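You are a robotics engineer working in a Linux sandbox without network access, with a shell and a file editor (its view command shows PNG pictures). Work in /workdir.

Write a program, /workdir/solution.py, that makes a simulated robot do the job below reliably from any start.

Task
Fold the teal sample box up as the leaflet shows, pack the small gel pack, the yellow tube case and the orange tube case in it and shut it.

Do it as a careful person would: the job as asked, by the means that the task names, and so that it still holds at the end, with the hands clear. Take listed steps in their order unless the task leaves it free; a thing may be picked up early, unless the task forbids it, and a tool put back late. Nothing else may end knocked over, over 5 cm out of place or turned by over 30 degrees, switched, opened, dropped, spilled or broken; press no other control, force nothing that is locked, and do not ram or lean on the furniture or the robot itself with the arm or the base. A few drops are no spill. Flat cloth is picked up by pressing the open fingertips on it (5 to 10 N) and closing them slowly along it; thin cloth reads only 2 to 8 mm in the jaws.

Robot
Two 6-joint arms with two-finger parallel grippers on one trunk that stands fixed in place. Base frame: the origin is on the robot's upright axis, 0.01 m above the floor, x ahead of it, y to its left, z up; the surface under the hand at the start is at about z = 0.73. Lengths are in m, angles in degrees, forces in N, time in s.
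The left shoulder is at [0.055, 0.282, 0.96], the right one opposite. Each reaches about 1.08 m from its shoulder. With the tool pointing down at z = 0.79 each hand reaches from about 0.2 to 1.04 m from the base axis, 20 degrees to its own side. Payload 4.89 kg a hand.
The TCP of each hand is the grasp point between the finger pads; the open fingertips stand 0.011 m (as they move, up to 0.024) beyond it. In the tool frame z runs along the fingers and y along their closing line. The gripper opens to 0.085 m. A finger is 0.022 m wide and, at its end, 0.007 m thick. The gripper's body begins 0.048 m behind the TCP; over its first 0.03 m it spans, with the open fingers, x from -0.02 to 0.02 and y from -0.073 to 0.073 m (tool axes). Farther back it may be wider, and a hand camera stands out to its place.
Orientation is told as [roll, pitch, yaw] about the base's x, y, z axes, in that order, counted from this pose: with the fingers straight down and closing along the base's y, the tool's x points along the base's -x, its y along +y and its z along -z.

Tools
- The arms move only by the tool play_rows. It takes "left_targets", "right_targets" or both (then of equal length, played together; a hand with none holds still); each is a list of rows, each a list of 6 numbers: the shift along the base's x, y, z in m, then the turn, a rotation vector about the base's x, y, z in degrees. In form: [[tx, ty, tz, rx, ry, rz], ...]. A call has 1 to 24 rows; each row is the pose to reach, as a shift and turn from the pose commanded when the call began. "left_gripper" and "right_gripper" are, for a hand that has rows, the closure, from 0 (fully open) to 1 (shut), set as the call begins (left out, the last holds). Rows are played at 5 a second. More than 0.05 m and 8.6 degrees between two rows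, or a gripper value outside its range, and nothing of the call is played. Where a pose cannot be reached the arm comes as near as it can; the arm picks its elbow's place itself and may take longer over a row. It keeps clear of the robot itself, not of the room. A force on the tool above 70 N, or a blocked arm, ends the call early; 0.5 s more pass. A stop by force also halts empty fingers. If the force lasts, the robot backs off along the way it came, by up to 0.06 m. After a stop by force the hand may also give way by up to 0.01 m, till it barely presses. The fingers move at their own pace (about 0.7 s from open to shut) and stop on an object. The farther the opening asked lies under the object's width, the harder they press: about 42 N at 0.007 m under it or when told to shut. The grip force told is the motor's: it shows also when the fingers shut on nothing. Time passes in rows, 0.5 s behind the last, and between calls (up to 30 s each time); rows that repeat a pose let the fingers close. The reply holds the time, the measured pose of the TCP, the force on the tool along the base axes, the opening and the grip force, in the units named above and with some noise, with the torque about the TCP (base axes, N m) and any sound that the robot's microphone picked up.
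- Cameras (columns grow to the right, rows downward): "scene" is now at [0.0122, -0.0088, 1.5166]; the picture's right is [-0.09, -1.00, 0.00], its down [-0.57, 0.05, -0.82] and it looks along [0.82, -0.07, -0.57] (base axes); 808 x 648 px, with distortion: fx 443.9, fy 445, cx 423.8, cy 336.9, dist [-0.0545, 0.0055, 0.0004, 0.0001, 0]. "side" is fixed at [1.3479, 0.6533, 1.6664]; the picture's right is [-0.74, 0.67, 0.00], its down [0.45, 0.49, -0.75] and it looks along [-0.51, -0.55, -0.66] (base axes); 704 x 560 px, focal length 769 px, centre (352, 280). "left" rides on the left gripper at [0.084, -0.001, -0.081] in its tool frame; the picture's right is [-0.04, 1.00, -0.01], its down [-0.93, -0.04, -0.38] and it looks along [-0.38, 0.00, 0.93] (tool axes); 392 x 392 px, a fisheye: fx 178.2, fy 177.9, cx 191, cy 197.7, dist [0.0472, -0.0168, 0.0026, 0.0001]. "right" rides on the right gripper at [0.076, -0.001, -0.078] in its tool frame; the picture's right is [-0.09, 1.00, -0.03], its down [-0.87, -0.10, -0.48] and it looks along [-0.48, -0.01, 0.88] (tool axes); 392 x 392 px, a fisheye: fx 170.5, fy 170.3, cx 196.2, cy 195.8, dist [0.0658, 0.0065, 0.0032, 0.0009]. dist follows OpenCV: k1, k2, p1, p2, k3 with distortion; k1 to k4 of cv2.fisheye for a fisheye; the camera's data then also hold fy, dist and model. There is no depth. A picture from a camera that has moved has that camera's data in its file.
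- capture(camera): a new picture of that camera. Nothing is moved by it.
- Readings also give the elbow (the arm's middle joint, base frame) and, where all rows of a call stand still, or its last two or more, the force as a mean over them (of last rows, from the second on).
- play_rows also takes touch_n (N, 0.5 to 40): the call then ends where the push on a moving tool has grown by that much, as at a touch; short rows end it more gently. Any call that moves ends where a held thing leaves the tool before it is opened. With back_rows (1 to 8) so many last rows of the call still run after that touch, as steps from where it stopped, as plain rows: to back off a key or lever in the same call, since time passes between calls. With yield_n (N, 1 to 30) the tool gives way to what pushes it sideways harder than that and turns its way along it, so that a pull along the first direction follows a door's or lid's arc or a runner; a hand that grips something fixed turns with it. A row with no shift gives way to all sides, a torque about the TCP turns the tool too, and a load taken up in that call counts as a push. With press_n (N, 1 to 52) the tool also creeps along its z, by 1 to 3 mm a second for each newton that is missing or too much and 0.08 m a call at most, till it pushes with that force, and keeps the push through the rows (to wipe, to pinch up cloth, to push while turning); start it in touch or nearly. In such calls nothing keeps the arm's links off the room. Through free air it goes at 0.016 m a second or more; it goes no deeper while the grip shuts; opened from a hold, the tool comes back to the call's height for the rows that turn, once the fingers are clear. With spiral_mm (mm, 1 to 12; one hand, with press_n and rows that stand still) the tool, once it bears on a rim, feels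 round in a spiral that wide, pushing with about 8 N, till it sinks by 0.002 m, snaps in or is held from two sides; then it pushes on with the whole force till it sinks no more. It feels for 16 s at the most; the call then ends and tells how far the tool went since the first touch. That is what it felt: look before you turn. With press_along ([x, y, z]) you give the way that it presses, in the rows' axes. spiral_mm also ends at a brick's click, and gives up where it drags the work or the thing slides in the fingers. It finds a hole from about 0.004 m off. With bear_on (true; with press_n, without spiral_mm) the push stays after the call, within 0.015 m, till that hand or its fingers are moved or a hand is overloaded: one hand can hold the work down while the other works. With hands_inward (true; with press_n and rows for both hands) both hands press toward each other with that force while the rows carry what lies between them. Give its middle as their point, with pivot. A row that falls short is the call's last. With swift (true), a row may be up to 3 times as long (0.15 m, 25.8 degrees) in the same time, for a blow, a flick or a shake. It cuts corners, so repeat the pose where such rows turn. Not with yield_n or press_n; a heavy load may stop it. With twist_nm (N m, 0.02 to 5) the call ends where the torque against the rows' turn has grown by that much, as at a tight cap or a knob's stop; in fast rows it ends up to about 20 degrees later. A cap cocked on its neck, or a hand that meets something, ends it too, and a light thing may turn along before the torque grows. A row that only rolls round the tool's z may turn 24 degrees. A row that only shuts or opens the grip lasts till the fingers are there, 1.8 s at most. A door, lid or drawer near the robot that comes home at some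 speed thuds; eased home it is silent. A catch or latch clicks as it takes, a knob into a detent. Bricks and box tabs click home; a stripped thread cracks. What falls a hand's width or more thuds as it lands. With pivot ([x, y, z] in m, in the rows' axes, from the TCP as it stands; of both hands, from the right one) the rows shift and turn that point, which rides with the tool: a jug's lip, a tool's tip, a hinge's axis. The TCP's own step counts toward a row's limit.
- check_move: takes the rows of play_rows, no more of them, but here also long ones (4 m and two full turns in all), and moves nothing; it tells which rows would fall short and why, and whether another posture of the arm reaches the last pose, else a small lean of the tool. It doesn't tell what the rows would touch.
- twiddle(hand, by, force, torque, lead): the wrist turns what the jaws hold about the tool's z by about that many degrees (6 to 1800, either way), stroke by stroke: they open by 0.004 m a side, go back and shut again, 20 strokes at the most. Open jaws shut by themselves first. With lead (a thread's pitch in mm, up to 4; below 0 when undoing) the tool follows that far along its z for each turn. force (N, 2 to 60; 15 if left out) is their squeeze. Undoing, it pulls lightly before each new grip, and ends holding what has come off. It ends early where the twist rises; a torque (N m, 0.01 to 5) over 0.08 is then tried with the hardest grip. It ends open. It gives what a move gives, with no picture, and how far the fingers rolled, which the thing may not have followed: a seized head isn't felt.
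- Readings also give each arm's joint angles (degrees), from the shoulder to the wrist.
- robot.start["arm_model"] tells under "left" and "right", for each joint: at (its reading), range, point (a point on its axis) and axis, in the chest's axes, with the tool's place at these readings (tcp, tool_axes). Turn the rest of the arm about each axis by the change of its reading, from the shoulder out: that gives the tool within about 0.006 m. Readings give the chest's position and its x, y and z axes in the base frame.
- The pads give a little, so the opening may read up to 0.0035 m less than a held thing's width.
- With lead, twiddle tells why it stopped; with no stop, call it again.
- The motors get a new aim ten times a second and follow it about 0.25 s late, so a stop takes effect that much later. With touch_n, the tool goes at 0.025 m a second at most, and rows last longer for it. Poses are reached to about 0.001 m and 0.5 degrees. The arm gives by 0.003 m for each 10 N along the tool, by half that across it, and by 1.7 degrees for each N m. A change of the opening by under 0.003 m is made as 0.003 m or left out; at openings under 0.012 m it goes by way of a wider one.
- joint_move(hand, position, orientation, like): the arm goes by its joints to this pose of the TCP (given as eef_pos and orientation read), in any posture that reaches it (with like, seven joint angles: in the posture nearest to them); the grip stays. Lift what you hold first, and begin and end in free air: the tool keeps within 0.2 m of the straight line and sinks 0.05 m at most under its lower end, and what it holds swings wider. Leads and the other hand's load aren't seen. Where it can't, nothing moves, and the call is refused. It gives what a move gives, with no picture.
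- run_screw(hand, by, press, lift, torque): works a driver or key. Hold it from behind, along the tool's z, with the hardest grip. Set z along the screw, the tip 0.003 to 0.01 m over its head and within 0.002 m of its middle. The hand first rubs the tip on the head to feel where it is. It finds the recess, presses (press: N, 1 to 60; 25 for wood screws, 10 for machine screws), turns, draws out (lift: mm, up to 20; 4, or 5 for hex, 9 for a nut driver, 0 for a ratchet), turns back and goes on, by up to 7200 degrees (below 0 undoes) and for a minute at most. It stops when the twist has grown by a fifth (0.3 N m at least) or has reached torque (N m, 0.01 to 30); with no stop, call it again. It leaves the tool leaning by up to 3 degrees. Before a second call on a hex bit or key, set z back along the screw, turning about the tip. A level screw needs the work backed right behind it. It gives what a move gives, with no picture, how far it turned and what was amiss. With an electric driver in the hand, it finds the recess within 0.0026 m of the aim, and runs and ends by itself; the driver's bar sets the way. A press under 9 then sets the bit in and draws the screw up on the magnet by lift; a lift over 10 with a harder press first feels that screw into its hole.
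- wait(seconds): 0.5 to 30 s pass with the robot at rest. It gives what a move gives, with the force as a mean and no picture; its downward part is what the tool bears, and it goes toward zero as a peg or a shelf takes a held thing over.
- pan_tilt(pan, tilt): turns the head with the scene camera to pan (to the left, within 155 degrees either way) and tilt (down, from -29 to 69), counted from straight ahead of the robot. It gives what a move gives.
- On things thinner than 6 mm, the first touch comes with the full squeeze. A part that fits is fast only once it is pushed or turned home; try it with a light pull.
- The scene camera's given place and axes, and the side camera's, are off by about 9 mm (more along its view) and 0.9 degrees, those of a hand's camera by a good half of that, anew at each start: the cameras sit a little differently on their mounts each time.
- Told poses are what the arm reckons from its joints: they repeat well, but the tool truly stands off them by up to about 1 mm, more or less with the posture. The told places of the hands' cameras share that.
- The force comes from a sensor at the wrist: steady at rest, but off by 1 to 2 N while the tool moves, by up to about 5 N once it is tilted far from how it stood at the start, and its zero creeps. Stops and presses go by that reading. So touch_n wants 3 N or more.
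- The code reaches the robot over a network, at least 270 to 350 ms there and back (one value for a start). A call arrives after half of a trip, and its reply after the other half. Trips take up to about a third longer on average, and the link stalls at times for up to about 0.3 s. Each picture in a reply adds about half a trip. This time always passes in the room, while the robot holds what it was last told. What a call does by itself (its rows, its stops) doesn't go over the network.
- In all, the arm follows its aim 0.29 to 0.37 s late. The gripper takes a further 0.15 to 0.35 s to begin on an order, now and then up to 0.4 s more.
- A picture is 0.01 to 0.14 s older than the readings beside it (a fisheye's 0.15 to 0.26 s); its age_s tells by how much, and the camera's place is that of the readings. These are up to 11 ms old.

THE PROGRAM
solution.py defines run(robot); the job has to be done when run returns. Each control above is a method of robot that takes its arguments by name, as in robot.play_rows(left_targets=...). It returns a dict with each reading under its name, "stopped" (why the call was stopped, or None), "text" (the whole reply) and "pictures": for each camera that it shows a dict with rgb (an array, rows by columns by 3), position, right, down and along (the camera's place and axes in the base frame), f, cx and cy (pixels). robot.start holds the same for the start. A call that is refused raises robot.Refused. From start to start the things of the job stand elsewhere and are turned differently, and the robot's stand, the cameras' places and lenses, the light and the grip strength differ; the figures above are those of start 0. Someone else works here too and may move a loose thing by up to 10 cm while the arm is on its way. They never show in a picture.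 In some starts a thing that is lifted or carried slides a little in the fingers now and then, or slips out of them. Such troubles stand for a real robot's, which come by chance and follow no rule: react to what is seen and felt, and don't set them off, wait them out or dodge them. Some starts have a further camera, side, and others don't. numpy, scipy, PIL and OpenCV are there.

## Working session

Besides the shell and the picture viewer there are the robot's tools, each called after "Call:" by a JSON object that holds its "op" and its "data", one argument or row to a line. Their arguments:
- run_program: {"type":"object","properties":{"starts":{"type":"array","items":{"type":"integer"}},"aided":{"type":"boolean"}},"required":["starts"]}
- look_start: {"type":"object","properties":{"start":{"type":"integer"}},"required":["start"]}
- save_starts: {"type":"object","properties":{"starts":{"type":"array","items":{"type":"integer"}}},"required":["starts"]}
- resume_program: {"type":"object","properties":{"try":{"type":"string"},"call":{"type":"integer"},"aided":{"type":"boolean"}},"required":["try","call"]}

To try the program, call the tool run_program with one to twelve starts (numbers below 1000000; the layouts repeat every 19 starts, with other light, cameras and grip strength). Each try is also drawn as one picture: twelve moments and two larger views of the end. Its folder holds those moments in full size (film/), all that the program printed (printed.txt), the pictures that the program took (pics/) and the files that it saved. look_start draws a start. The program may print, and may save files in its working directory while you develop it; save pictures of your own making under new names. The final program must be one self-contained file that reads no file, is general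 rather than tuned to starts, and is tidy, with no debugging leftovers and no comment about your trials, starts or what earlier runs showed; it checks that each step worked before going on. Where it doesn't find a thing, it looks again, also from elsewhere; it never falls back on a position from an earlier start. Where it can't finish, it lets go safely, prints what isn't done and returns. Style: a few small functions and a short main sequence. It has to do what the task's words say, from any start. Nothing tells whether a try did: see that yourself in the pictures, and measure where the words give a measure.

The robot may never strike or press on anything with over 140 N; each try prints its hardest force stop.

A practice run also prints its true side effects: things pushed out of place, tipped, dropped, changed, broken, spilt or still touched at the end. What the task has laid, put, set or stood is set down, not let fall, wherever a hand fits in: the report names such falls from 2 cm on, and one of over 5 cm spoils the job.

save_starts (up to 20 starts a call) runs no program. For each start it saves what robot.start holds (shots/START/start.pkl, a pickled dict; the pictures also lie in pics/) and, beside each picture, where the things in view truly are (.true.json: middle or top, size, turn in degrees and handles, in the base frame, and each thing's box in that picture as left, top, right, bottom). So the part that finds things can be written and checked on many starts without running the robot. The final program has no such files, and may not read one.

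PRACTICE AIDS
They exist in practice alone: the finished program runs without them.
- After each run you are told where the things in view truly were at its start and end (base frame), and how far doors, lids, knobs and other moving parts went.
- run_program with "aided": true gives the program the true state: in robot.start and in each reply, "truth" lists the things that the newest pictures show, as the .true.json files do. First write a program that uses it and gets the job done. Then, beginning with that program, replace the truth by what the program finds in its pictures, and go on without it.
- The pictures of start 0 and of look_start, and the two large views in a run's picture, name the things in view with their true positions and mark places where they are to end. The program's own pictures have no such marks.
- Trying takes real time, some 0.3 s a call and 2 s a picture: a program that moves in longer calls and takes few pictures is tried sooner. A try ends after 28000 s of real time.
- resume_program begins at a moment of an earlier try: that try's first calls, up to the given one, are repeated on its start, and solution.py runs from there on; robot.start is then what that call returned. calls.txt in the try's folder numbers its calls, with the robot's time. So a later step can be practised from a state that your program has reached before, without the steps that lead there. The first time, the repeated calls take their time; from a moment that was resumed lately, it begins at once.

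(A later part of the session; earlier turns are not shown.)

```bash
cd /workdir && cat src/b_vision.py src/c_look.py
```

```text
# ---------------------------------------------------------------- seeing

TEAL = (0, 20)
THINGS = {"small gel pack": (48, 24), "yellow tube case": (263, 22), "orange tube case": (212, 29)}
BLUR = 0.8  # how far a colour seems to reach beyond its thing
MOUNT_ERROR = {"scene": (9, 0.9), "left": (5, 0.5), "right": (5, 0.5)}
Thing = namedtuple("Thing", "frame length width")


def edge_points(*lines):
    """Points and outward normals along lines (u, v, u, v, z) that have the card on their right."""
    points, normals = [], []
    for u0, v0, u1, v1, z in lines:
        length = np.hypot(u1 - u0, v1 - v0)
        n = int(length / 7) + 2
        points += list(np.linspace((u0, v0, z), (u1, v1, z), n))
        normals += [vec(v0 - v1, u1 - u0, 0) / length] * n
    return np.array(points), np.array(normals)


def flat_outline(*lines):
    """The outline of card that lies flat, from the lines of its left half; it is the same for any eye."""
    edges = edge_points(*[(*line, 3) for line in lines], *[(u1, -v1, u0, -v0, 3) for u0, v0, u1, v1 in lines])
    return lambda eye: edges


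def tray_outline(eye):
    """The outline of the tray's three walls: the foot of those that face the eye, the top of the others."""
    left, right = [(93, 1.5) if s * eye[1] > 93 else (90, 46.5) for s in HANDS]
    return edge_points((-61.5, -84, -61.5, 84, 1.5 if eye[0] < -63 else 47),
                       (-50, left[0], 50, *left), (50, -right[0], -50, -right[0], right[1]))


LID_LINES = (160, 123, 195, 123), (202.3, 114, 209.5, 95), (226, 79, 250, 72), (256, 64, 256, 4)
FRONT_LINES = (-156.4, 4, -156.4, 28), (-156.4, 73, -156.4, 80), (-150, 87, -124, 88)
SIDE_LINES = (-116.3, 100, -116.3, 120), (-94, 135, -62, 135), (-54, 136.5, 54, 136.5), (64, 134.5, 88, 134.5)
LID, ENDS = flat_outline(*LID_LINES), flat_outline(*LID_LINES, *FRONT_LINES)
BLANK = flat_outline(*LID_LINES, *FRONT_LINES, *SIDE_LINES)


class View:
    """A picture, as hues without the camera's colour cast, and the camera that took it."""

    def __init__(self, A, camera):
        self.camera, self.mounts = camera, A.mounts
        self.data = A.robot.capture(camera=camera)["pictures"][camera]
        red, green, blue = np.moveaxis(np.log(np.asarray(self.data["rgb"], float) + 20), -1, 0)
        chroma = green - red + 1j * (blue - green)
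        grey = chroma[(abs(chroma) < 0.3) & (green > np.log(90))]
        self.chroma = chroma - np.median(grey.real) - 1j * np.median(grey.imag)

    def eye(self):
        """The camera's place and axes, with the error of its mount taken out."""
        axes = np.column_stack([self.data[k] for k in ("right", "down", "along")])
        error = self.mounts[self.camera]
        return 1000 * vec(*self.data["position"]) + axes @ error[:3], axes @ turn(error[3:], 1)

    def sees(self, hue, points):
        """How surely, from 0 to 1, the picture shows this hue (middle, spread) at points of the base frame."""
        c, (eye, axes) = self.data, self.eye()
        x, y, z = np.moveaxis((points - eye) @ axes, -1, 0)
        r = np.hypot(x, y) + 1e-9
        t, k = (np.arctan2(r, z), c["dist"]) if c["model"] == "fisheye" else (r / z, c["dist"][:2])
        scale = t * np.polyval([*k[::-1], 1], t * t) / r
        alike = abs(np.angle(self.chroma / complex(*cs(hue[0])), deg=True)) < hue[1]
        sure = alike * np.clip((abs(self.chroma) - 0.1) / 0.3, 0, 1)
        return map_coordinates(sure, [c["fy"] * y * scale + c["cy"], c["f"] * x * scale + c["cx"]], order=1)


def search_box(view, box, outline, reach, spin):
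    """The place near box at which the outline has most teal inside it and least outside."""
    points, normals = (part[::2] for part in outline(box.local(view.eye()[0])))
    shifts = np.arange(-reach, reach + 1, 12)
    places = [box.moved(*step) for step in product(shifts, shifts, np.arange(-spin, spin + 1, 6))]
    teal = view.sees(TEAL, np.array([place.world([points - 10 * normals, points + 10 * normals]) for place in places]))
    return places[np.argmax((teal[:, 0] * (1 - teal[:, 1])).sum(1))]


def edge_rays(view, box, outline, width):
    """Where the teal ends within width of the outline: the outline's points and normals, and rays to those ends."""
    eye, axes = view.eye()
    points, normals = outline(box.local(eye))
    teal = view.sees(TEAL, box.world(points + np.linspace(-width, width, 33)[:, None, None] * normals))
    beyond = width * (2 * (teal > 0.5).mean(0) - 1) - BLUR
    rays = box.world(points + normals * beyond[:, None]) - eye
    clear = (teal[:3].min(0) > 0.6) & (teal[-3:].max(0) < 0.2) & (-rays[:, 2] > 0.5 * norm(rays, axis=1))
    return points[clear], normals[clear], rays[clear] @ axes


def fit_box(A, views, outline, widths, cameras=()):
    """Fits the box's place, and the mounts of these cameras, to the outline. True if enough of it fits."""
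    def misses(x):
        A.box, out = first.moved(*x[:3]), []
        A.mounts.update({c: e * np.repeat(MOUNT_ERROR[c], 3) for c, e in zip(cameras, x[3:].reshape(-1, 6))})
        for view, (points, normals, rays) in zip(views, found):
            eye, axes = view.eye()
            eye, rays = A.box.local(eye), rays @ axes.T @ A.box.axes
            out += [((eye + rays * (points - eye)[:, 2:] / rays[:, 2:] - points) * normals).sum(1)]
        return np.concatenate(out + [x[:3] / 100, x[3:]])

    first, x = A.box, np.zeros(3 + 6 * len(cameras))
    for width in widths:
        found = [edge_rays(view, A.box, outline, width) for view in views]
        x = least_squares(misses, x, loss="cauchy", f_scale=width / 5).x
        miss = misses(x)[:-len(x)]
    fitting = np.concatenate([normals for _, normals, _ in found])[abs(miss) < 2]
    return len(fitting) > 0.7 * len(miss) and (fitting[:, :2] ** 2).sum(0).min() > (54 if cameras else 12)


def spot(view, name, table, near, reach):
    """The things of this one's colour and size that the view shows within reach of a place, likeliest first."""
    steps = np.arange(-reach, reach, 1.5)
    grid = np.stack(np.broadcast_arrays(near[0] + steps[:, None], near[1] + steps, table + 19), -1)
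    mask = cv2.morphologyEx(np.uint8(view.sees(THINGS[name], grid) > 0.25), cv2.MORPH_OPEN, np.ones((3, 3)))
    count, labels = cv2.connectedComponents(cv2.dilate(mask, cv2.getStructuringElement(cv2.MORPH_ELLIPSE, (27, 27))))
    eye, found = view.eye()[0], []
    for label in range(1, count):
        top = cv2.convexHull(np.float32(grid[(labels == label) & (mask > 0), :2]))
        foot = np.float32(eye[:2] + (top - eye[:2]) * (eye[2] - table - 2) / (eye[2] - table - 19))
        area, shape = cv2.intersectConvexConvex(top, foot)
        if area > 900:
            middle, sides, yaw = cv2.minAreaRect(shape)
            if 50 < max(sides) < 105 and min(sides) < 60:
                found += [Thing(Frame((*middle, table), yaw + 90 * (sides[1] > sides[0])), max(sides), min(sides))]
    return sorted(found, key=lambda thing: abs(thing.length - 76) + abs(thing.width - 38))


def park(A, x=480, y=400):
    """Takes both hands high and to the sides, out of the head camera's view of the table."""
    base = Frame((0, 0, 0), 0)
    A.move({s: [A.pose((x, y * s, 960), stance(s), frame=base)] for s in HANDS}, opening=0, rest=2)


def survey(A):
    """Finds the flat box, feels for the table's height and works out how the three cameras sit."""
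    for tilt in (47, 52, 42):
        A.robot.pan_tilt(pan=0, tilt=tilt)
        park(A)
        A.mounts.update({camera: np.zeros(6) for camera in A.mounts})
        A.box = search_box(View(A, "scene"), Frame((700, 0, A.box.origin[2]), 0), BLANK, 264, 54)
        A.move({1: [A.pose((0, 0, 50), stance(1))]}, rest=1)
        if not A.move({1: [A.pose((0, 0, -21), stance(1))]}, step=3, touch_n=4):
            continue
        A.box.origin[2] = A.measured(1)[0][2] - FINGER_END[2] - 3
        A.rise(1)
        park(A)
        views = [View(A, "scene")]
        A.box = search_box(views[0], A.box, BLANK, 120, 30)
        for yaw in (-90, 45):
            A.move({s: [A.pose((50, 145 * s, 150), tool(yaw * s))] for s in HANDS}, rest=3)
            views += [View(A, camera) for camera in HANDS.values()]
        if fit_box(A, views, BLANK, (60, 40, 25, 15, 9, 6, 5), list(A.mounts)):
            A.home = A.box
            return
    raise Trouble("the flat box is not found")


def look(A, outline):
    """Brings the box's place up to date."""
    for _ in range(2):
        last, views = A.box, [View(A, camera) for camera in A.mounts]
        if fit_box(A, views, outline, (16, 9, 5)):
            return
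        A.box = search_box(views[0], last, outline, 132, 36)
        if fit_box(A, views, outline, (20, 12, 7, 5)):
            return
        A.box = last
    raise Trouble("the box is lost from sight")
```

```bash
cd /workdir && cat src/d_fold.py src/e_pack.py src/g_main.py
```

```text
# ---------------------------------------------------------------- folding

def aside(A, s, u=0):
    return A.pose((u, 160 * s, 100), stance(s))


def look_from_aside(A, s, outline):
    A.move({s: [aside(A, s)]}, rest=2)
    look(A, outline)


def too_far(A, s, u, v):
    """By how much a wrist over this place would be beyond easy reach; v counts toward the hand's own side."""
    return norm(from_shoulder(s, A.home.world((u, s * v, 0)))) - 885


def far_hand(A):
    """The hand that best reaches behind the lid."""
    return min(HANDS, key=lambda s: too_far(A, s, 285, 150))


def hold(A, s, u, v, newtons=45):
    """Presses the card onto the table."""
    A.bear(s, A.pose((u, s * v, 3), stance(s, 24), -Z), newtons)


def fold_plane(A, s, hinge, out, lean=0):
    """Poses with the edge of the fingers that faces a crease so far out from it and so high."""
    R = stance(s, 0, -lean) if out[1] else tool(0, s * lean)
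    return lambda far, z: A.pose(vec(*hinge, z) + far * out, R, -out - Z)


def lift_edge(A, s, at, length):
    """Slides the fingers against a flat panel's cut edge and takes it up. Tells how far off the edge was met."""
    edge, r, off = at(length, 0)[0], length - 7, 0
    for _ in range(6):
        A.move({s: [at(length + 8, 75), (*at(length + 8, 8), 25), (*at(length + 8, -2), 5)]})
        for _ in range(3):
            A.move({s: [at(off + r, -2)]}, step=4)
            expected, off = off, (A.measured(s)[0] - edge) @ (at(length + 1, 0)[0] - edge)
            if off > expected - 2:
                break
        heights = [z for z in (2, 6, 12, 20, 28, 45, 60) if z < 0.8 * r] + [0.85 * r]
        A.move({s: [at(off + np.sqrt(r * r - z * z), z) for z in heights]})
        if norm(A.felt(s, [at(off + r, 0.7 * length), at(off + length + 5, length / 2)])) > 2:
            return off + 1
    raise Trouble("a panel does not come up")


def crease(A, s, plane, length, end, dwell=2):
    """Raises a panel and bends it on to the angle end, from which it springs back by about half."""
    def push(angles):
        r = length - 9.5
        return [at(length * c + 1.5 * n, length * n - 9.5) if c > 0.01 else at(r * c + 1.5 * n, 1.5 + r * n - 1.5 * c)
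                for c, n in map(cs, angles)]

    off = lift_edge(A, s, plane, length)
    at = lambda far, z: plane(far + off, z)
    A.move({s: [at(length + 5, length / 6)] + push((25, 40, 55, 70, *np.linspace(90, end, 6)))}, rest=dwell)
    check(norm(A.felt(s, push(np.linspace(end, 0.55 * end, 5)) + [at(35, 35)])) > 1.5, "a panel has not been folded")
    A.move({s: [at(35, 75)]})


def fold_ear(A, s, way):
    """Turns a side's back ear (way 1) in square, or its front ear (-1) so that it will lean on the front wall."""
    def push(angles):
        for angle in angles:
            c, n = cs(angle)
            off, z = 1.5 + 11 * abs(c) + 9 * abs(n), np.interp(angle, (40, 100, 130, 170), (10, 24, 24, 12))
            yield at(58 + r * c + off * n, 95 - r * n + off * c, z, np.interp(angle, (50, 90), (18, 0)))

    back = np.clip(too_far(A, s, 105 * way, 50) / 5, 0, 14)
    at = lambda u, v, z, lean=0: A.pose((way * u, s * v, z), stance(s, lean, -back))
    r, end = (34, 165) if way > 0 else (38, 125)
    for _ in range(3):
        look_from_aside(A, s, ENDS)
        A.move({s: [at(58 + r, 135, 65, 18), at(58 + r, 135, 10, 18), *push(range(-10, 91, 20))]}, step=30)
        if way * A.felt(s, [at(98, 66, 24)])[0] < -0.45:
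            A.move({s: list(push(np.linspace(90, end, 5)))}, step=15, rest=3)
            return A.move({s: [at(25, 58, 25), at(25, 62, 75)]}, step=35)
        A.rise(s)
    raise Trouble("an ear does not turn in")


def fold_sides(A, s):
    """Raises both sides and turns their four ears in; hand s is left holding the box down."""
    for holder, v in ((s, 15), (-s, 42)):
        hold(A, holder, 0, v)
        A.rise(-holder)
        look_from_aside(A, -holder, ENDS)
        crease(A, -holder, fold_plane(A, -holder, (0, -91.5 * holder), -holder * Y), 45, 158, dwell=28)
    for way in (-1, 1):
        fold_ear(A, s, way)
    hold(A, s, 40, 15)
    A.rise(-s)
    for way in (-1, 1):
        fold_ear(A, -s, way)


def front_point(wall, roll, r):
    """A point on the inner wall's outer face, r from its crease, for angles of the front wall and of its roll."""
    along = lambda angle: vec(-cs(angle)[0], cs(angle)[1])
    return (vec(-61.5, 1.5) + 45 * along(wall) + 7 * along(wall + roll / 2)
            + r * along(wall + roll) + 1.5 * along(wall + roll - 90))


def pinch_side(A, s):
    at = lambda v, z: A.pose((15, s * v, z), tool(180))
    A.rise(s)
    A.move({s: [at(60, 80), at(97, 65), (*at(97, 8), 25)]}, opening=40)
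    A.move({s: [at(91.5, 6)]}, step=3, opening=0, rest=4)
    check(0.001 < A.read(s, "width") < 0.007, "the side is not in the fingers")


def roll_front(A, s):
    """Hand s raises the front wall and rolls it over the ears, while the other hand keeps a side upright."""
    push = lambda u, z, away=-8, face=X: A.pose((u, 11 * s, z - 2), stance(s, 10, away), face - Z)
    raising = lambda *angles: [push(*front_point(a, min(15, 2 * a - 30), 44) - (0, 19)) for a in angles]
    look_from_aside(A, s, ENDS)
    lift_edge(A, s, fold_plane(A, s, (-61.5, 0), -X), 95)
    A.move({s: [push(-165, 45), (*push(-165, 9), 20)] + raising(17, 25, 35, 45, 55, 65, 75, 85)})
    check(A.felt(s, raising(70, 55, 40))[0] > 0.6, "the front wall has not been raised")
    pinch_side(A, -s)
    A.move({s: raising(55, 70, 85)})
    A.move({s: [push(*front_point(90, roll, 26)) for roll in (35, 55, 75, 90)]}, step=4)
    A.move({s: [push(*p, -X) for p in ((-32.5, 48, 0), (-31, 42, 5), (-31.5, 35, 10), (-34, 28, 15))]}, step=3)


def push_foot_home(A, s, at):
    """Pushes the inner wall's foot past its tight spot on the floor. True if it has gone all the way."""
    for far in range(42, 97, 6):
        A.move({s: [at(-far, np.interp(far, (42, 66), (0, 5)))]})
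        gap = (A.measured(-s)[0] - A.measured(s)[0]) @ A.box.axes[:, 0]
        if A.force(s)[0] > (41 if gap > 64 else 50):
            break
    A.move({s: [at(-40, 4)]}, step=12)
    return gap > 64


def lock_front(A, s):
    """Hand s pushes the inner wall upright and presses on its top till both tabs click into the floor."""
    at = lambda u, z: A.pose((u, 10 * s, z), stance(s, 22, 8), -X - Z)
    A.clicks = 0
    A.move({s: [at(-33, 20), at(-36, 11), at(-37, 5), at(-37, -2)]}, step=3)
    A.grip(-s, 20)
    A.move({-s: [A.pose((15, -91.5 * s, 58), tool(180, -8 * s))]})
    A.move({-s: [A.pose((20, -95 * s, 70), tool(150 * s, -12 * s)), A.pose((20, -30 * s, 66), stance(-s, 24))]},
           opening=0)
    hold(A, -s, 25, 14, 52)
    for _ in range(3):
        if push_foot_home(A, s, at):
            A.move({s: [at(-35, 75)]})
            look_from_aside(A, s, tray_outline)
            A.bear(s, A.pose((-58, 10 * s, 48), stance(s, 22), -Z), 20)
            A.rise(s)
            if A.clicks >= 2:
                return
            A.move({s: [at(-25, 75), (*at(-25, 8), 20)]})
        A.move({s: [at(-38, -2)]}, step=5)
    raise Trouble("the inner wall's tabs do not click home")


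def round_front_wall(A, s, z, tipped=0):
    hinge = vec(61.5, 0, 1.5)
    return A.pose(hinge + turn(Y, tipped) @ (vec(-58, 0, z) - hinge), stance(s, 22, tipped))


def take_tray(A, s, tipped=0):
    A.move({s: [round_front_wall(A, s, 80, tipped), (*round_front_wall(A, s, 19, tipped), 25)]}, opening=36)
    check(7.5 < A.grip(s, 6) < 13, "the front wall is not in the fingers")


def put_tray(A, s, nearer):
    """Slides the tray till it stands so much nearer than the flat box lay, and lets go of it."""
    A.box = A.home.moved(-nearer, 0, 0)
    A.move({s: [round_front_wall(A, s, 21)]}, step=15)
    A.grip(s, 30)
    A.rise(s)
    A.grip(s, 0)


def fold_back_wall(A, s):
    """With the lid held down, hand s tips the tray up about the back wall's crease and lets it back to rest."""
    at = lambda angle, r: A.pose((61.5 - r * cs(angle)[0], 0, 1.5 + r * cs(angle)[1]), tool(), X)
    for r in (123.5, 122, 120.5):
        A.move({s: [at(28, 160)]}, rest=4)
        look(A, tray_outline)
        way = [(*at(15, 136), 20), (*at(16, r), 4)] + [at(angle, r) for angle in (16, 18, 22, *range(29, 102, 8))]
        tipped = norm(A.felt(s, way)) > 3
        A.move({s: [at(angle, r + 2) for angle in range(95, 46, -8)] + [at(47, 165)]})
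        if tipped:
            return A.move({s: [aside(A, s, -40)]})
    raise Trouble("the back wall does not fold")


def fold_lid(A, s):
    """Folds the back wall, the wings so far that they stay square, and the flap less, so that it will grip."""
    wing = lambda hand: crease(A, hand, fold_plane(A, hand, (172, 87 * hand), hand * Y, 15), 36, 185)
    hold(A, -s, 165, 8)
    fold_back_wall(A, s)
    wing(s)
    crease(A, s, fold_plane(A, s, (220, 34 * s), X, 28), 36, 110)
    hold(A, s, 172, 45)
    A.rise(-s)
    wing(-s)
    take_tray(A, -s, tipped=35)
    A.rise(s)
    A.move({s: [aside(A, s, 100)]})
    A.move({-s: [round_front_wall(A, -s, 21, tipped) for tipped in range(30, -1, -6)]})


def fold_box(A):
    home = A.home
    s = 1 if home.yaw > np.degrees(np.arctan2(home.origin[1], home.origin[0])) else -1  # its wrist can turn right round
    fold_sides(A, s)
    roll_front(A, -s)
    lock_front(A, -s)
    A.rise(s)
    A.move({hand: [aside(A, hand, -40)] for hand in HANDS}, rest=2)
    look(A, tray_outline)
    s = far_hand(A)
    take_tray(A, s)
    put_tray(A, s, np.clip(max(too_far(A, s, 285, 150), too_far(A, -s, 165, 116)), 85, 125))
    fold_lid(A, s)
    put_tray(A, -s, np.clip(too_far(A, s, 205, 135), 65, 100))


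# ---------------------------------------------------------------- packing

def over(A, frame, height):
    """The pose that grips a thing lying at a frame, raised by a height."""
    return A.pose((0, 0, 5 + height), tool(), frame=frame)


def sightings(A, name, camera):
    """What a camera takes for this thing between the table's front edge and the leaflet."""
    seen = spot(View(A, camera), name, A.box.origin[2], A.box.origin, 480)
    return [thing for thing in seen if abs(thing.frame.origin[0] - A.home.origin[0]) < 255]


def follow(A, s, name, thing):
    """Takes a hand over a thing, again if it turns out to lie elsewhere. None if it is not there."""
    for _ in range(4):
        middle = A.box.yaw - 20 * s
        thing = thing._replace(frame=Frame(thing.frame.origin, middle + (thing.frame.yaw - middle + 90) % 180 - 90))
        p, R = over(A, thing.frame, 90)
        if norm(p - A.aim[s][0]) < 10 and A.read(s, "width") > 0.08:
            return thing
        A.move({s: [(p, R)]}, opening=85, rest=3)
        seen = spot(View(A, HANDS[s]), name, A.box.origin[2], thing.frame.origin, 180)
        if not seen:
            return None
        thing = seen[0]


def find(A, name):
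    """Looks for a thing, from other places too if need be, and takes the nearer hand over it."""
    for place in ((480, 400), (640, 330), (450, 180)):
        park(A, *place)
        for camera in A.mounts:
            for guess in sightings(A, name, camera)[:1]:
                s = 1 if A.box.local(guess.frame.origin)[1] > 0 else -1
                thing = follow(A, s, name, guess)
                if thing:
                    return s, thing
                park(A, *place)
    raise Trouble(f"the {name} is not found")


def holding(A, s):
    return A.read(s, "grasp_force") > 1.5 and A.read(s, "width") > 0.012


def grasp(A, s, thing):
    """Goes down round a thing and shuts the fingers just far enough to hold it. True if they do."""
    A.move({s: [over(A, thing.frame, 50)]}, opening=thing.width + 10, rest=2)
    if not A.move({s: [over(A, thing.frame, 0)]}, touch_n=5):
        for opening in np.arange(thing.width - 5, 12, -3.5):
            A.grip(s, opening)
            if A.read(s, "grasp_force") > 3.5:
                return True
    return False


def set_down(A, s, place):
    """Lowers what a hand holds till it lies at a place, and lets go of it."""
    if not A.move({s: [over(A, place, 8)]}, touch_n=5):
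        A.move({s: [over(A, place, -0.5)]}, step=2, touch_n=4)


def release(A, s, width):
    A.grip(s, width)
    A.rise(s, 95)


def corners(thing):
    return thing.frame.world([(a * thing.length / 2, b * thing.width / 2, 0) for a, b in product((1, -1), repeat=2)])


def make_room(A):
    """Moves things aside that lie where the fingers have to come down beside the flat box."""
    places = A.box.world([(u, s * v, 0) for s in HANDS for u, v in ((-96, 135), (0, 156), (60, 140), (92, 140))])

    def in_the_way(thing, shift=0 * Y, margin=16):
        gaps = abs(thing.frame.local(places - shift))[:, :2] - (thing.length / 2, thing.width / 2)
        return (gaps < margin).all(1).any()

    park(A)
    for name in THINGS:
        for _ in range(3):
            if not any(map(in_the_way, sightings(A, name, "scene")[:1])):
                break
            s, thing = find(A, name)
            shift = next(d for d in np.outer(range(0, 200, 5), s * A.box.axes[:, 1]) if not in_the_way(thing, d, 26))
            if grasp(A, s, thing):
                place = Frame(thing.frame.origin + shift, thing.frame.yaw)
                A.move({s: [over(A, thing.frame, 8), over(A, place, 8)]}, step=10)
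                set_down(A, s, place)
            release(A, s, thing.width + 10)
            park(A)


def pack_one(A, name, lane):
    """Lays a thing lengthwise in the tray, at the v that lane gives for its width, and tells where it lies."""
    for _ in range(5):
        s, thing = find(A, name)
        place = lambda: Frame(A.box.world((5, lane(thing.width), 3)), A.box.yaw)
        if grasp(A, s, thing) and not A.move({s: [over(A, thing.frame, 62), over(A, place(), 59)]}, step=25, rest=2):
            look(A, tray_outline)
            A.move({s: [over(A, place(), 59)]}, step=25)
            if holding(A, s):
                set_down(A, s, place())
        release(A, s, thing.width + 4)
        A.move({s: []}, opening=85, rest=4)
        look(A, tray_outline)
        for laid in spot(View(A, HANDS[s]), name, A.box.origin[2] + 3, A.box.origin, 150)[:1]:
            u, v, _ = place().local(corners(laid)).T
            if max(abs(u)) < 52 and max(abs(v)) < thing.width / 2 + 6:
                return thing.width
    raise Trouble(f"the {name} does not come to lie in the box")


def pack(A):
    """One thing goes to each side, clear of the wings' way, and the last one between them."""
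    first, second, third = THINGS
    left = pack_one(A, first, lambda width: 76 - width / 2)
    right = pack_one(A, second, lambda width: width / 2 - 76)
    pack_one(A, third, lambda width: (right - left) / 2)


# ---------------------------------------------------------------- the job

def withdraw(A):
    """Sets down what is still held and takes both hands clear."""
    for s in HANDS:
        if holding(A, s):
            A.move({s: [(A.aim[s][0] - 80 * Z, A.aim[s][1])]}, step=3, touch_n=4)
        if A.read(s, "width") > 0.001:
            A.grip(s, 1000 * A.read(s, "width") + 12)
        A.rise(s, 180)
    park(A)


def run(robot):
    A = Arms(robot)
    steps = [("finding the box", survey), ("making room", make_room), ("folding the box", fold_box),
             ("packing it", pack), ("shutting it", shut_box)]
    try:
        while steps:
            steps[0][1](A)
            steps.pop(0)
    except (Trouble, robot.Refused) as trouble:
        print(f"Stopped because {trouble}. Not done: {', '.join(name for name, _ in steps)}.")
    try:
        withdraw(A)
    except (Trouble, robot.Refused) as trouble:
        print(f"The hands could not be taken clear: {trouble}.")
```

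```bash
cd /workdir && cat src/dev.py && cat lg.sh
```

```text
# ---- development only
import inspect, json
LOG = open('log.txt', 'w'); AIMS = open('aims.txt', 'w')
def log(*a): print(*a, file=LOG, flush=True)
SHORT = {'left side':'LS','right side':'RS','left front ear':'LFE','right front ear':'RFE','left back ear':'LBE','right back ear':'RBE','front wall':'FW','wall top':'WT','inner wall':'IW','back wall':'BW','lid':'LID','left lid wing':'LW','right lid wing':'RW','lid flap':'FL'}
PTS = {('', 'centre'):(0,0),(' left side','pivot'):(0,91.5),(' right side','pivot'):(0,-91.5),(' front wall','pivot'):(-61.5,0),(' back wall','pivot'):(61.5,0)}
LIDPTS = {(' lid','centre'):(163.4,0),(' lid','pivot'):(106.5,0),(' lid flap','pivot'):(220,0),(' left lid wing','pivot'):(163.4,87),(' right lid wing','pivot'):(163.4,-87)}
KNOWN = ('stops so far','time_s','left_','right_','chest','head pan','left joints','right joints')
def things(r): return {t['name']: t for t in r.get('truth', [])}
def true_frame(r, pts=PTS):
    th = things(r)
    ks = [k for k in pts if 'teal sample box' + k[0] in th]
    if len(ks) < 2: return None
    a = np.array([[*pts[k], 1.5] for k in ks]); b = 1000 * np.array([th['teal sample box' + k[0]][k[1]] for k in ks])
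    P, Q = a - a.mean(0), b - b.mean(0)
    yaw = np.degrees(np.arctan2((P[:,0]*Q[:,1]-P[:,1]*Q[:,0]).sum(), (P[:,:2]*Q[:,:2]).sum()))
    return Frame(b.mean(0) - turn(Z, yaw) @ a.mean(0), yaw)
def fmt(v, d=1): return '(' + ' '.join('%.*f' % (d, x) for x in v) + ')'
PREV = {}
def caller():
    fs = [f for f in inspect.stack()[2:8] if not f.function.startswith(('_', '<'))]
    return '/'.join(f.function for f in fs[:2][::-1]) if fs[0].function in ('felt', 'grip', 'bear', 'rise', 'look') else fs[0].function
def show(A, note, hands):
    r = A.reply; th = things(r); b = th.get('teal sample box')
    bs = '' if not b else 'box%s y%.0f t%.0f' % (fmt(A.box.local(1000 * np.array(b['centre'])), 0), (b['yaw'] + 180 - A.box.yaw) % 180 - 90, b['tilt'])
    bs = bs.replace('-0', '0')
    if PREV.get('bs') == bs: bs = ''
    elif bs: PREV['bs'] = bs
    now = {v: round(th['teal sample box ' + k]['now']) for k, v in SHORT.items() if 'teal sample box ' + k in th}
    ch = ' '.join('%s%d' % kv for kv in now.items() if abs(PREV.get(kv[0], 0) - kv[1]) > 1); PREV.update({k: v for k, v in now.items() if abs(PREV.get(k, 0) - v) > 1})
    def hand(s):
        p, R = A.measured(s); w = 1000 * A.read(s, 'width')
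        return '%s%s F%s%s' % (HANDS[s][0].upper(), fmt(A.box.local(p + 24 * R[:, 2]), 0), fmt(A.force(s)), ' w%.1f g%.0f' % (w, A.read(s, 'grasp_force')) if w > 0.5 else '')
    log('%5.1f %s' % (r['time_s'], note), *map(hand, hands), bs, ch, *[l[:130].replace('the force on the tool changed by as much as was asked; the commanded pose now lies', 'touch') for l in r['text'].splitlines() if not l.startswith(KNOWN)])
def state(A):
    d = {k: v for k, v in vars(A).items() if isinstance(v, (int, float))}
    print(json.dumps([A.reply['time_s'], dict(d, aim=[x.tolist() for s in HANDS for x in A.aim[s][:2]], box=[A.box.origin.tolist(), float(A.box.yaw)], home=[A.home.origin.tolist(), float(A.home.yaw)], mounts={k: v.tolist() for k, v in A.mounts.items()})]), file=AIMS, flush=True)
_move, _felt, _fit, _spot, _init = Arms.move, Arms.felt, fit_box, spot, Arms.__init__
def _m(A, ways, *a, **k):
    try: return _move(A, ways, *a, **k)
    finally: show(A, caller(), list(ways)); state(A)
def _f(A, *a):
    f = _felt(A, *a); log('      felt', fmt(f, 2)); return f
def _b(A, views, outline, widths, cameras=()):
    last = A.box; ok = _fit(A, views, outline, widths, cameras)
    T = true_frame(A.reply, PTS if outline is tray_outline else {**PTS, **LIDPTS}); c = (0, 0, 0)
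    log('      fit', ok, [len(edge_rays(v, A.box, outline, 5)[0]) for v in views], 'moved', fmt([*(last.local(A.box.world(c)) - c)[:2], A.box.yaw - last.yaw]), 'ERR ' + fmt([*(T.local(A.box.world(c)) - c), A.box.yaw - T.yaw]) if T else '', *[fmt(A.mounts[c]) for c in cameras])
    if 'truth' in A.reply and not cameras and (not ok or T and norm((T.local(A.box.world(c)) - c)[:2]) > 3):
        A.box = Frame((*T.origin[:2], last.origin[2]), T.yaw) if T else last; ok = True; log('      OVERRIDE')
    state(A)
    return ok
def _s(view, name, *a):
    f = _spot(view, name, *a); t = things(CUR[0].reply).get(name)
    log('      spot', view.camera, name[:3], *['%s y%.0f %.0fx%.1f' % (fmt(CUR[0].box.local(q.frame.origin)[:2], 0), (q.frame.yaw - CUR[0].box.yaw + 90) % 180 - 90, q.length, q.width) for q in f],
        'ERR ' + fmt(f[0].frame.local(1000 * np.array(t['centre']))) + (' y%.1f %s' % ((t['yaw'] - f[0].frame.yaw + 45) % 90 - 45, fmt(1000 * np.array(t['size']), 0)) if 'yaw' in t else '') if t and f else '')
    return f
CUR = []
def _i(A, robot):
    _init(A, robot); CUR[:] = [A]
    if STATE:
        v = [np.array(x) for x in STATE['aim']]
        vars(A).update(STATE); A.home = Frame(*STATE['home'])
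        A.aim, A.box, A.mounts = {1: (v[0], v[1]), -1: (v[2], v[3])}, Frame(*STATE['box']), {k: np.array(x) for k, x in STATE['mounts'].items()}
Arms.move, Arms.felt, fit_box, spot, Arms.__init__ = _m, _f, _b, _s, _i
#!/bin/bash
cd /workdir; date; for d in $(ls -d runs/* | tail -${1:-1}); do echo $d; cat $d/log.txt; done
```

```bash
cd /workdir && ls runs | tail -8 && grep -n -E "grasp|pack_one|set_down|release|spot|follow" runs/045_start0/log.txt | cut -c1-200 | head -70; cat dev/dry.py
```

```text
043_start0
043_start2
043_start7
044_start0
044_start7
045_start0
046_start0
047_start0
11:      spot scene sma (8 220) y9 79x43.3 ERR (-0.6 1.0 8.3)
12:441.6 follow L(8 219 95) F(-0.4 0.2 0.6) w85.2 g0  LW97
13:      spot left sma (8 220) y10 78x42.0 ERR (0.6 -1.0 8.3)
14:443.8 grasp L(8 219 55) F(-0.5 0.3 0.6) w52.4 g0  
15:446.8 grasp L(8 219 4) F(0.0 0.3 0.8) w52.4 g0  
16:453.5 grasp/grip L(8 219 4) F(0.2 0.2 1.0) w37.6 g1  
17:455.7 grasp/grip L(8 219 4) F(-0.1 0.3 1.4) w32.9 g1  
18:458.0 grasp/grip L(8 219 5) F(-0.2 0.5 1.4) w29.3 g3  
19:460.2 grasp/grip L(8 218 5) F(-0.1 0.4 1.4) w26.4 g4  
20:463.7 pack_one L(5 54 67) F(-0.3 0.1 0.5) w26.0 g2  
22:466.8 pack_one L(5 54 67) F(0.5 0.8 -0.5) w26.0 g3 box(0 -1 1) y0 t0 
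23:469.8 set_down L(5 54 15) F(-0.3 0.9 -0.2) w26.0 g2  
24:471.9 set_down L(5 54 8) F(-1.0 0.5 1.2) w26.4 g3  
25:474.1 release/grip L(5 54 7) F(-0.7 0.8 0.1) w46.4 g0 box(0 2 1) y0 t0 
26:476.0 release/rise L(5 54 94) F(0.0 0.0 1.4) w46.4 g0  
27:478.6 pack_one L(5 54 94) F(-0.3 0.1 1.0) w85.2 g0  
29:      spot left sma (7 55) y-0 79x41.2 ERR (1.4 0.9 9.3)
31:      spot scene yel (240 -191) y-85 82x42.5 ERR (0.7 0.4 10.3) y-1.1 (37 80 21)
32:488.7 follow R(240 -192 95) F(-0.5 0.0 0.2) w85.2 g0  
33:      spot right yel (240 -190) y-85 82x39.8 ERR (0.1 0.6 10.3) y-0.5 (37 80 21)
34:491.1 grasp R(240 -191 55) F(-0.2 0.2 0.4) w50.4 g0  
35:494.2 grasp R(240 -191 4) F(-0.5 -0.4 0.4) w50.4 g0  
36:497.0 grasp/grip R(240 -191 5) F(-0.5 -0.4 0.7) w37.2 g19  
37:501.5 pack_one R(5 -57 67) F(-0.2 -0.5 -1.1) w37.2 g19 box(3 7 1) y5 t0 
39:504.6 pack_one R(5 -57 67) F(-0.7 0.3 -1.2) w37.2 g20 box(0 1 1) y0 t0 
40:507.7 set_down R(5 -56 16) F(0.3 0.5 0.3) w37.2 g19  
41:509.7 set_down R(5 -56 8) F(-0.3 -0.1 0.3) w37.2 g19  
42:512.1 release/grip R(5 -57 7) F(-0.4 0.2 0.3) w43.9 g0 box(0 -3 1) y0 t0 
43:513.9 release/rise R(5 -58 95) F(0.0 0.9 -0.3) w43.9 g0  
44:516.6 pack_one R(5 -58 95) F(0.3 1.0 -0.1) w84.8 g0  
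46:      spot right yel (9 -56) y0 81x39.9 ERR (3.5 -0.8 10.3) y-0.3 (37 80 21)
48:      spot scene ora (-4 -239) y-62 83x41.5 (-248 -138) y-15 64x48.8 ERR (2.3 0.5 10.3) y0.2 (37 80 21)
49:528.7 follow R(-3 -238 95) F(-0.7 -0.1 -0.4) w84.8 g0  
50:      spot right ora (-4 -239) y-63 82x40.3 ERR (2.0 0.1 10.3) y0.5 (37 80 21)
51:531.0 grasp R(-4 -239 55) F(-0.0 0.1 0.5) w50.8 g0  
52:534.0 grasp R(-4 -239 5) F(-0.0 -0.5 0.2) w50.8 g0  
53:536.4 grasp/grip R(-4 -239 5) F(-0.5 -0.4 0.0) w37.2 g19  
54:540.5 pack_one R(5 -1 67) F(-0.7 -0.4 -0.3) w37.2 g20  
56:543.5 pack_one R(5 -2 67) F(-0.5 -0.9 -0.8) w37.2 g20  
57:546.6 set_down R(5 -2 16) F(-1.0 -0.4 0.0) w37.2 g20  
58:548.6 set_down R(5 -2 8) F(-0.3 -0.0 0.5) w37.2 g20  
59:550.8 release/grip R(5 -2 7) F(-0.2 -0.0 -0.1) w43.9 g0  
60:552.6 release/rise R(5 -2 95) F(-0.1 0.3 -0.2) w43.9 g0  
61:555.3 pack_one R(5 -2 95) F(-0.3 0.4 -0.2) w84.8 g0  
63:      spot right ora (5 -2) y1 78x39.6 ERR (2.5 -0.4 10.3) y-1.1 (37 80 21)
"""Dry run of src/: IK, joint limits and hand-to-hand clearance, with perfect vision. usage: dry.py start..."""
import sys, os, pickle, glob, json, inspect, numpy as np
sys.path.insert(0,'/workdir/dev')
from ik import Arm
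from scipy.spatial.transform import Rotation as Ro
T0=np.diag([-1.,1,-1])
def spheres(w):
    h=w/2; S=[]
    for sg in (1,-1):
        for d,y,r in ((6,h+2,7),(18,h+3,9),(32,h+5,11),(50,h*.8+17,15),(68,h*.5+32,17),(88,h*.25+45,19),(110,36,20)):
            S.append((0,sg*y,24-d,r))
    S+=[(0,0,24-95,24),(0,0,24-125,38),(0,0,24-155,40),(0,0,24-195,46),(0,0,24-245,58),(0,0,24-290,58),(84,0,-92,24),(65,0,-120,20),(-40,0,-140,20)]
    return np.array(S,float)
class Refused(Exception): pass
class Mock:
    Refused=Refused
    def __init__(s,start):
        s.start=start; s.t=0; s.n=0; s.pics=0; s.worst={}
        s.p={h:(1000*np.array(start[h+'_eef_pos']),Ro.from_euler('xyz',start[h+'_orientation'],degrees=True).as_matrix()@T0) for h in('left','right')}
        s.w={h:1000*start[h+'_width'] for h in s.p}; s.arm={h:Arm(start,h) for h in s.p}
    def reply(s):
        r=dict(s.start,time_s=s.t,stopped=None,text='click click')
        for h,(p,R) in s.p.items():
            r[h+'_eef_pos']=p/1000; r[h+'_orientation']=Ro.from_matrix(R@T0.T).as_euler('xyz',degrees=True); r[h+'_width']=s.w[h]/1000; r[h+'_ft_force']=[60,0,60]; r[h+'_grasp_force']=20
        return r
    def note(s,k,v,who):
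        if v<s.worst.get((k,who),(1e9,))[0]: s.worst[k,who]=(v,s.extra)
    def play_rows(s,**k):
        p0=dict(s.p); n=max(len(k.get(h+'_targets',[])) for h in p0); w0=dict(s.w)
        f=sys._getframe(2)
        while f.f_code.co_name in('felt','grip','bear','rise','hold'): f=f.f_back
        who='%s:%d'%(f.f_code.co_name,f.f_lineno)
        for h in p0:
            if h+'_gripper' in k: s.w[h]=85*(1-k[h+'_gripper'])
        if 'touch_n' in k: n=n*8//18
        for i in range(n):
            for h in p0:
                if h+'_targets' in k:
                    r=np.array(k[h+'_targets'][i]); s.p[h]=(p0[h][0]+1000*r[:3],Ro.from_rotvec(r[3:],degrees=True).as_matrix()@p0[h][1])
                    if i%2==0 or i==n-1:
                        a=s.arm[h]; q,e=a.ik(*s.p[h]); s.extra=h[0]
                        if e>1: s.note('FAIL',-e,who)
                        else: a.q=q; s.note('elbow',np.degrees(q[2]),who); s.note('roll',175-abs(np.degrees(q[5])),who)
            C={}
            for h,(p,R) in s.p.items():
                S=spheres(max(s.w[h],w0[h]) if i<5 else s.w[h]); C[h]=(p+S[:,:3]@R.T,S[:,3])
            D=np.linalg.norm(C['left'][0][:,None]-C['right'][0],axis=2)-C['left'][1][:,None]-C['right'][1]
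            s.extra=tuple(map(int,np.unravel_index(D.argmin(),D.shape))); s.note('clear',D.min(),who)
        s.t+=n/5+.9; s.n+=1
        return dict(s.reply(),stopped='touch' if 'touch_n' in k else None)
    def wait(s,seconds): s.t+=seconds; return s.reply()
LIM={'FAIL':0,'elbow':float(os.environ.get('ELBOW',30)),'roll':10,'clear':float(os.environ.get('LIMIT',20))}
tb=json.load(open('/workdir/dev/truebox.json'))
for arg in sys.argv[1:]:
    m={}; exec(compile(''.join(open(f).read() for f in sorted(glob.glob('/workdir/src/[a-z]_*.py'))),'sol','exec'),m)
    k=arg if ',' not in arg else '0'
    R=Mock(pickle.load(open('/workdir/shots/%s/start.pkl'%k,'rb')))
    T=np.array(tb[k] if ',' not in arg else eval(arg)); A=m['Arms'](R); A.box=A.home=m['Frame'](1000*T[:3]-[0,0,1.5],T[3])
    m['look']=m['check']=lambda *a:None; m['norm']=np.linalg.norm
    felt=m['Arms'].felt; m['Arms'].felt=lambda A,*a:felt(A,*a)+(0 if sys._getframe(1).f_code.co_name=='shut_box' else 9*-(sys._getframe(1).f_locals['way'] if sys._getframe(1).f_code.co_name=='fold_ear' else -1))
    pf=m['push_foot_home']; m['push_foot_home']=lambda *a:pf(*a) or True
    m['park'](A); m['fold_box'](A); m['shut_box'](A)
    print(arg,'calls',R.n,'time %.0f'%R.t,*['| %s %s %.0f %s'%(k,w,v,x) for (k,w),(v,x) in R.worst.items() if v<LIM[k]])
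```

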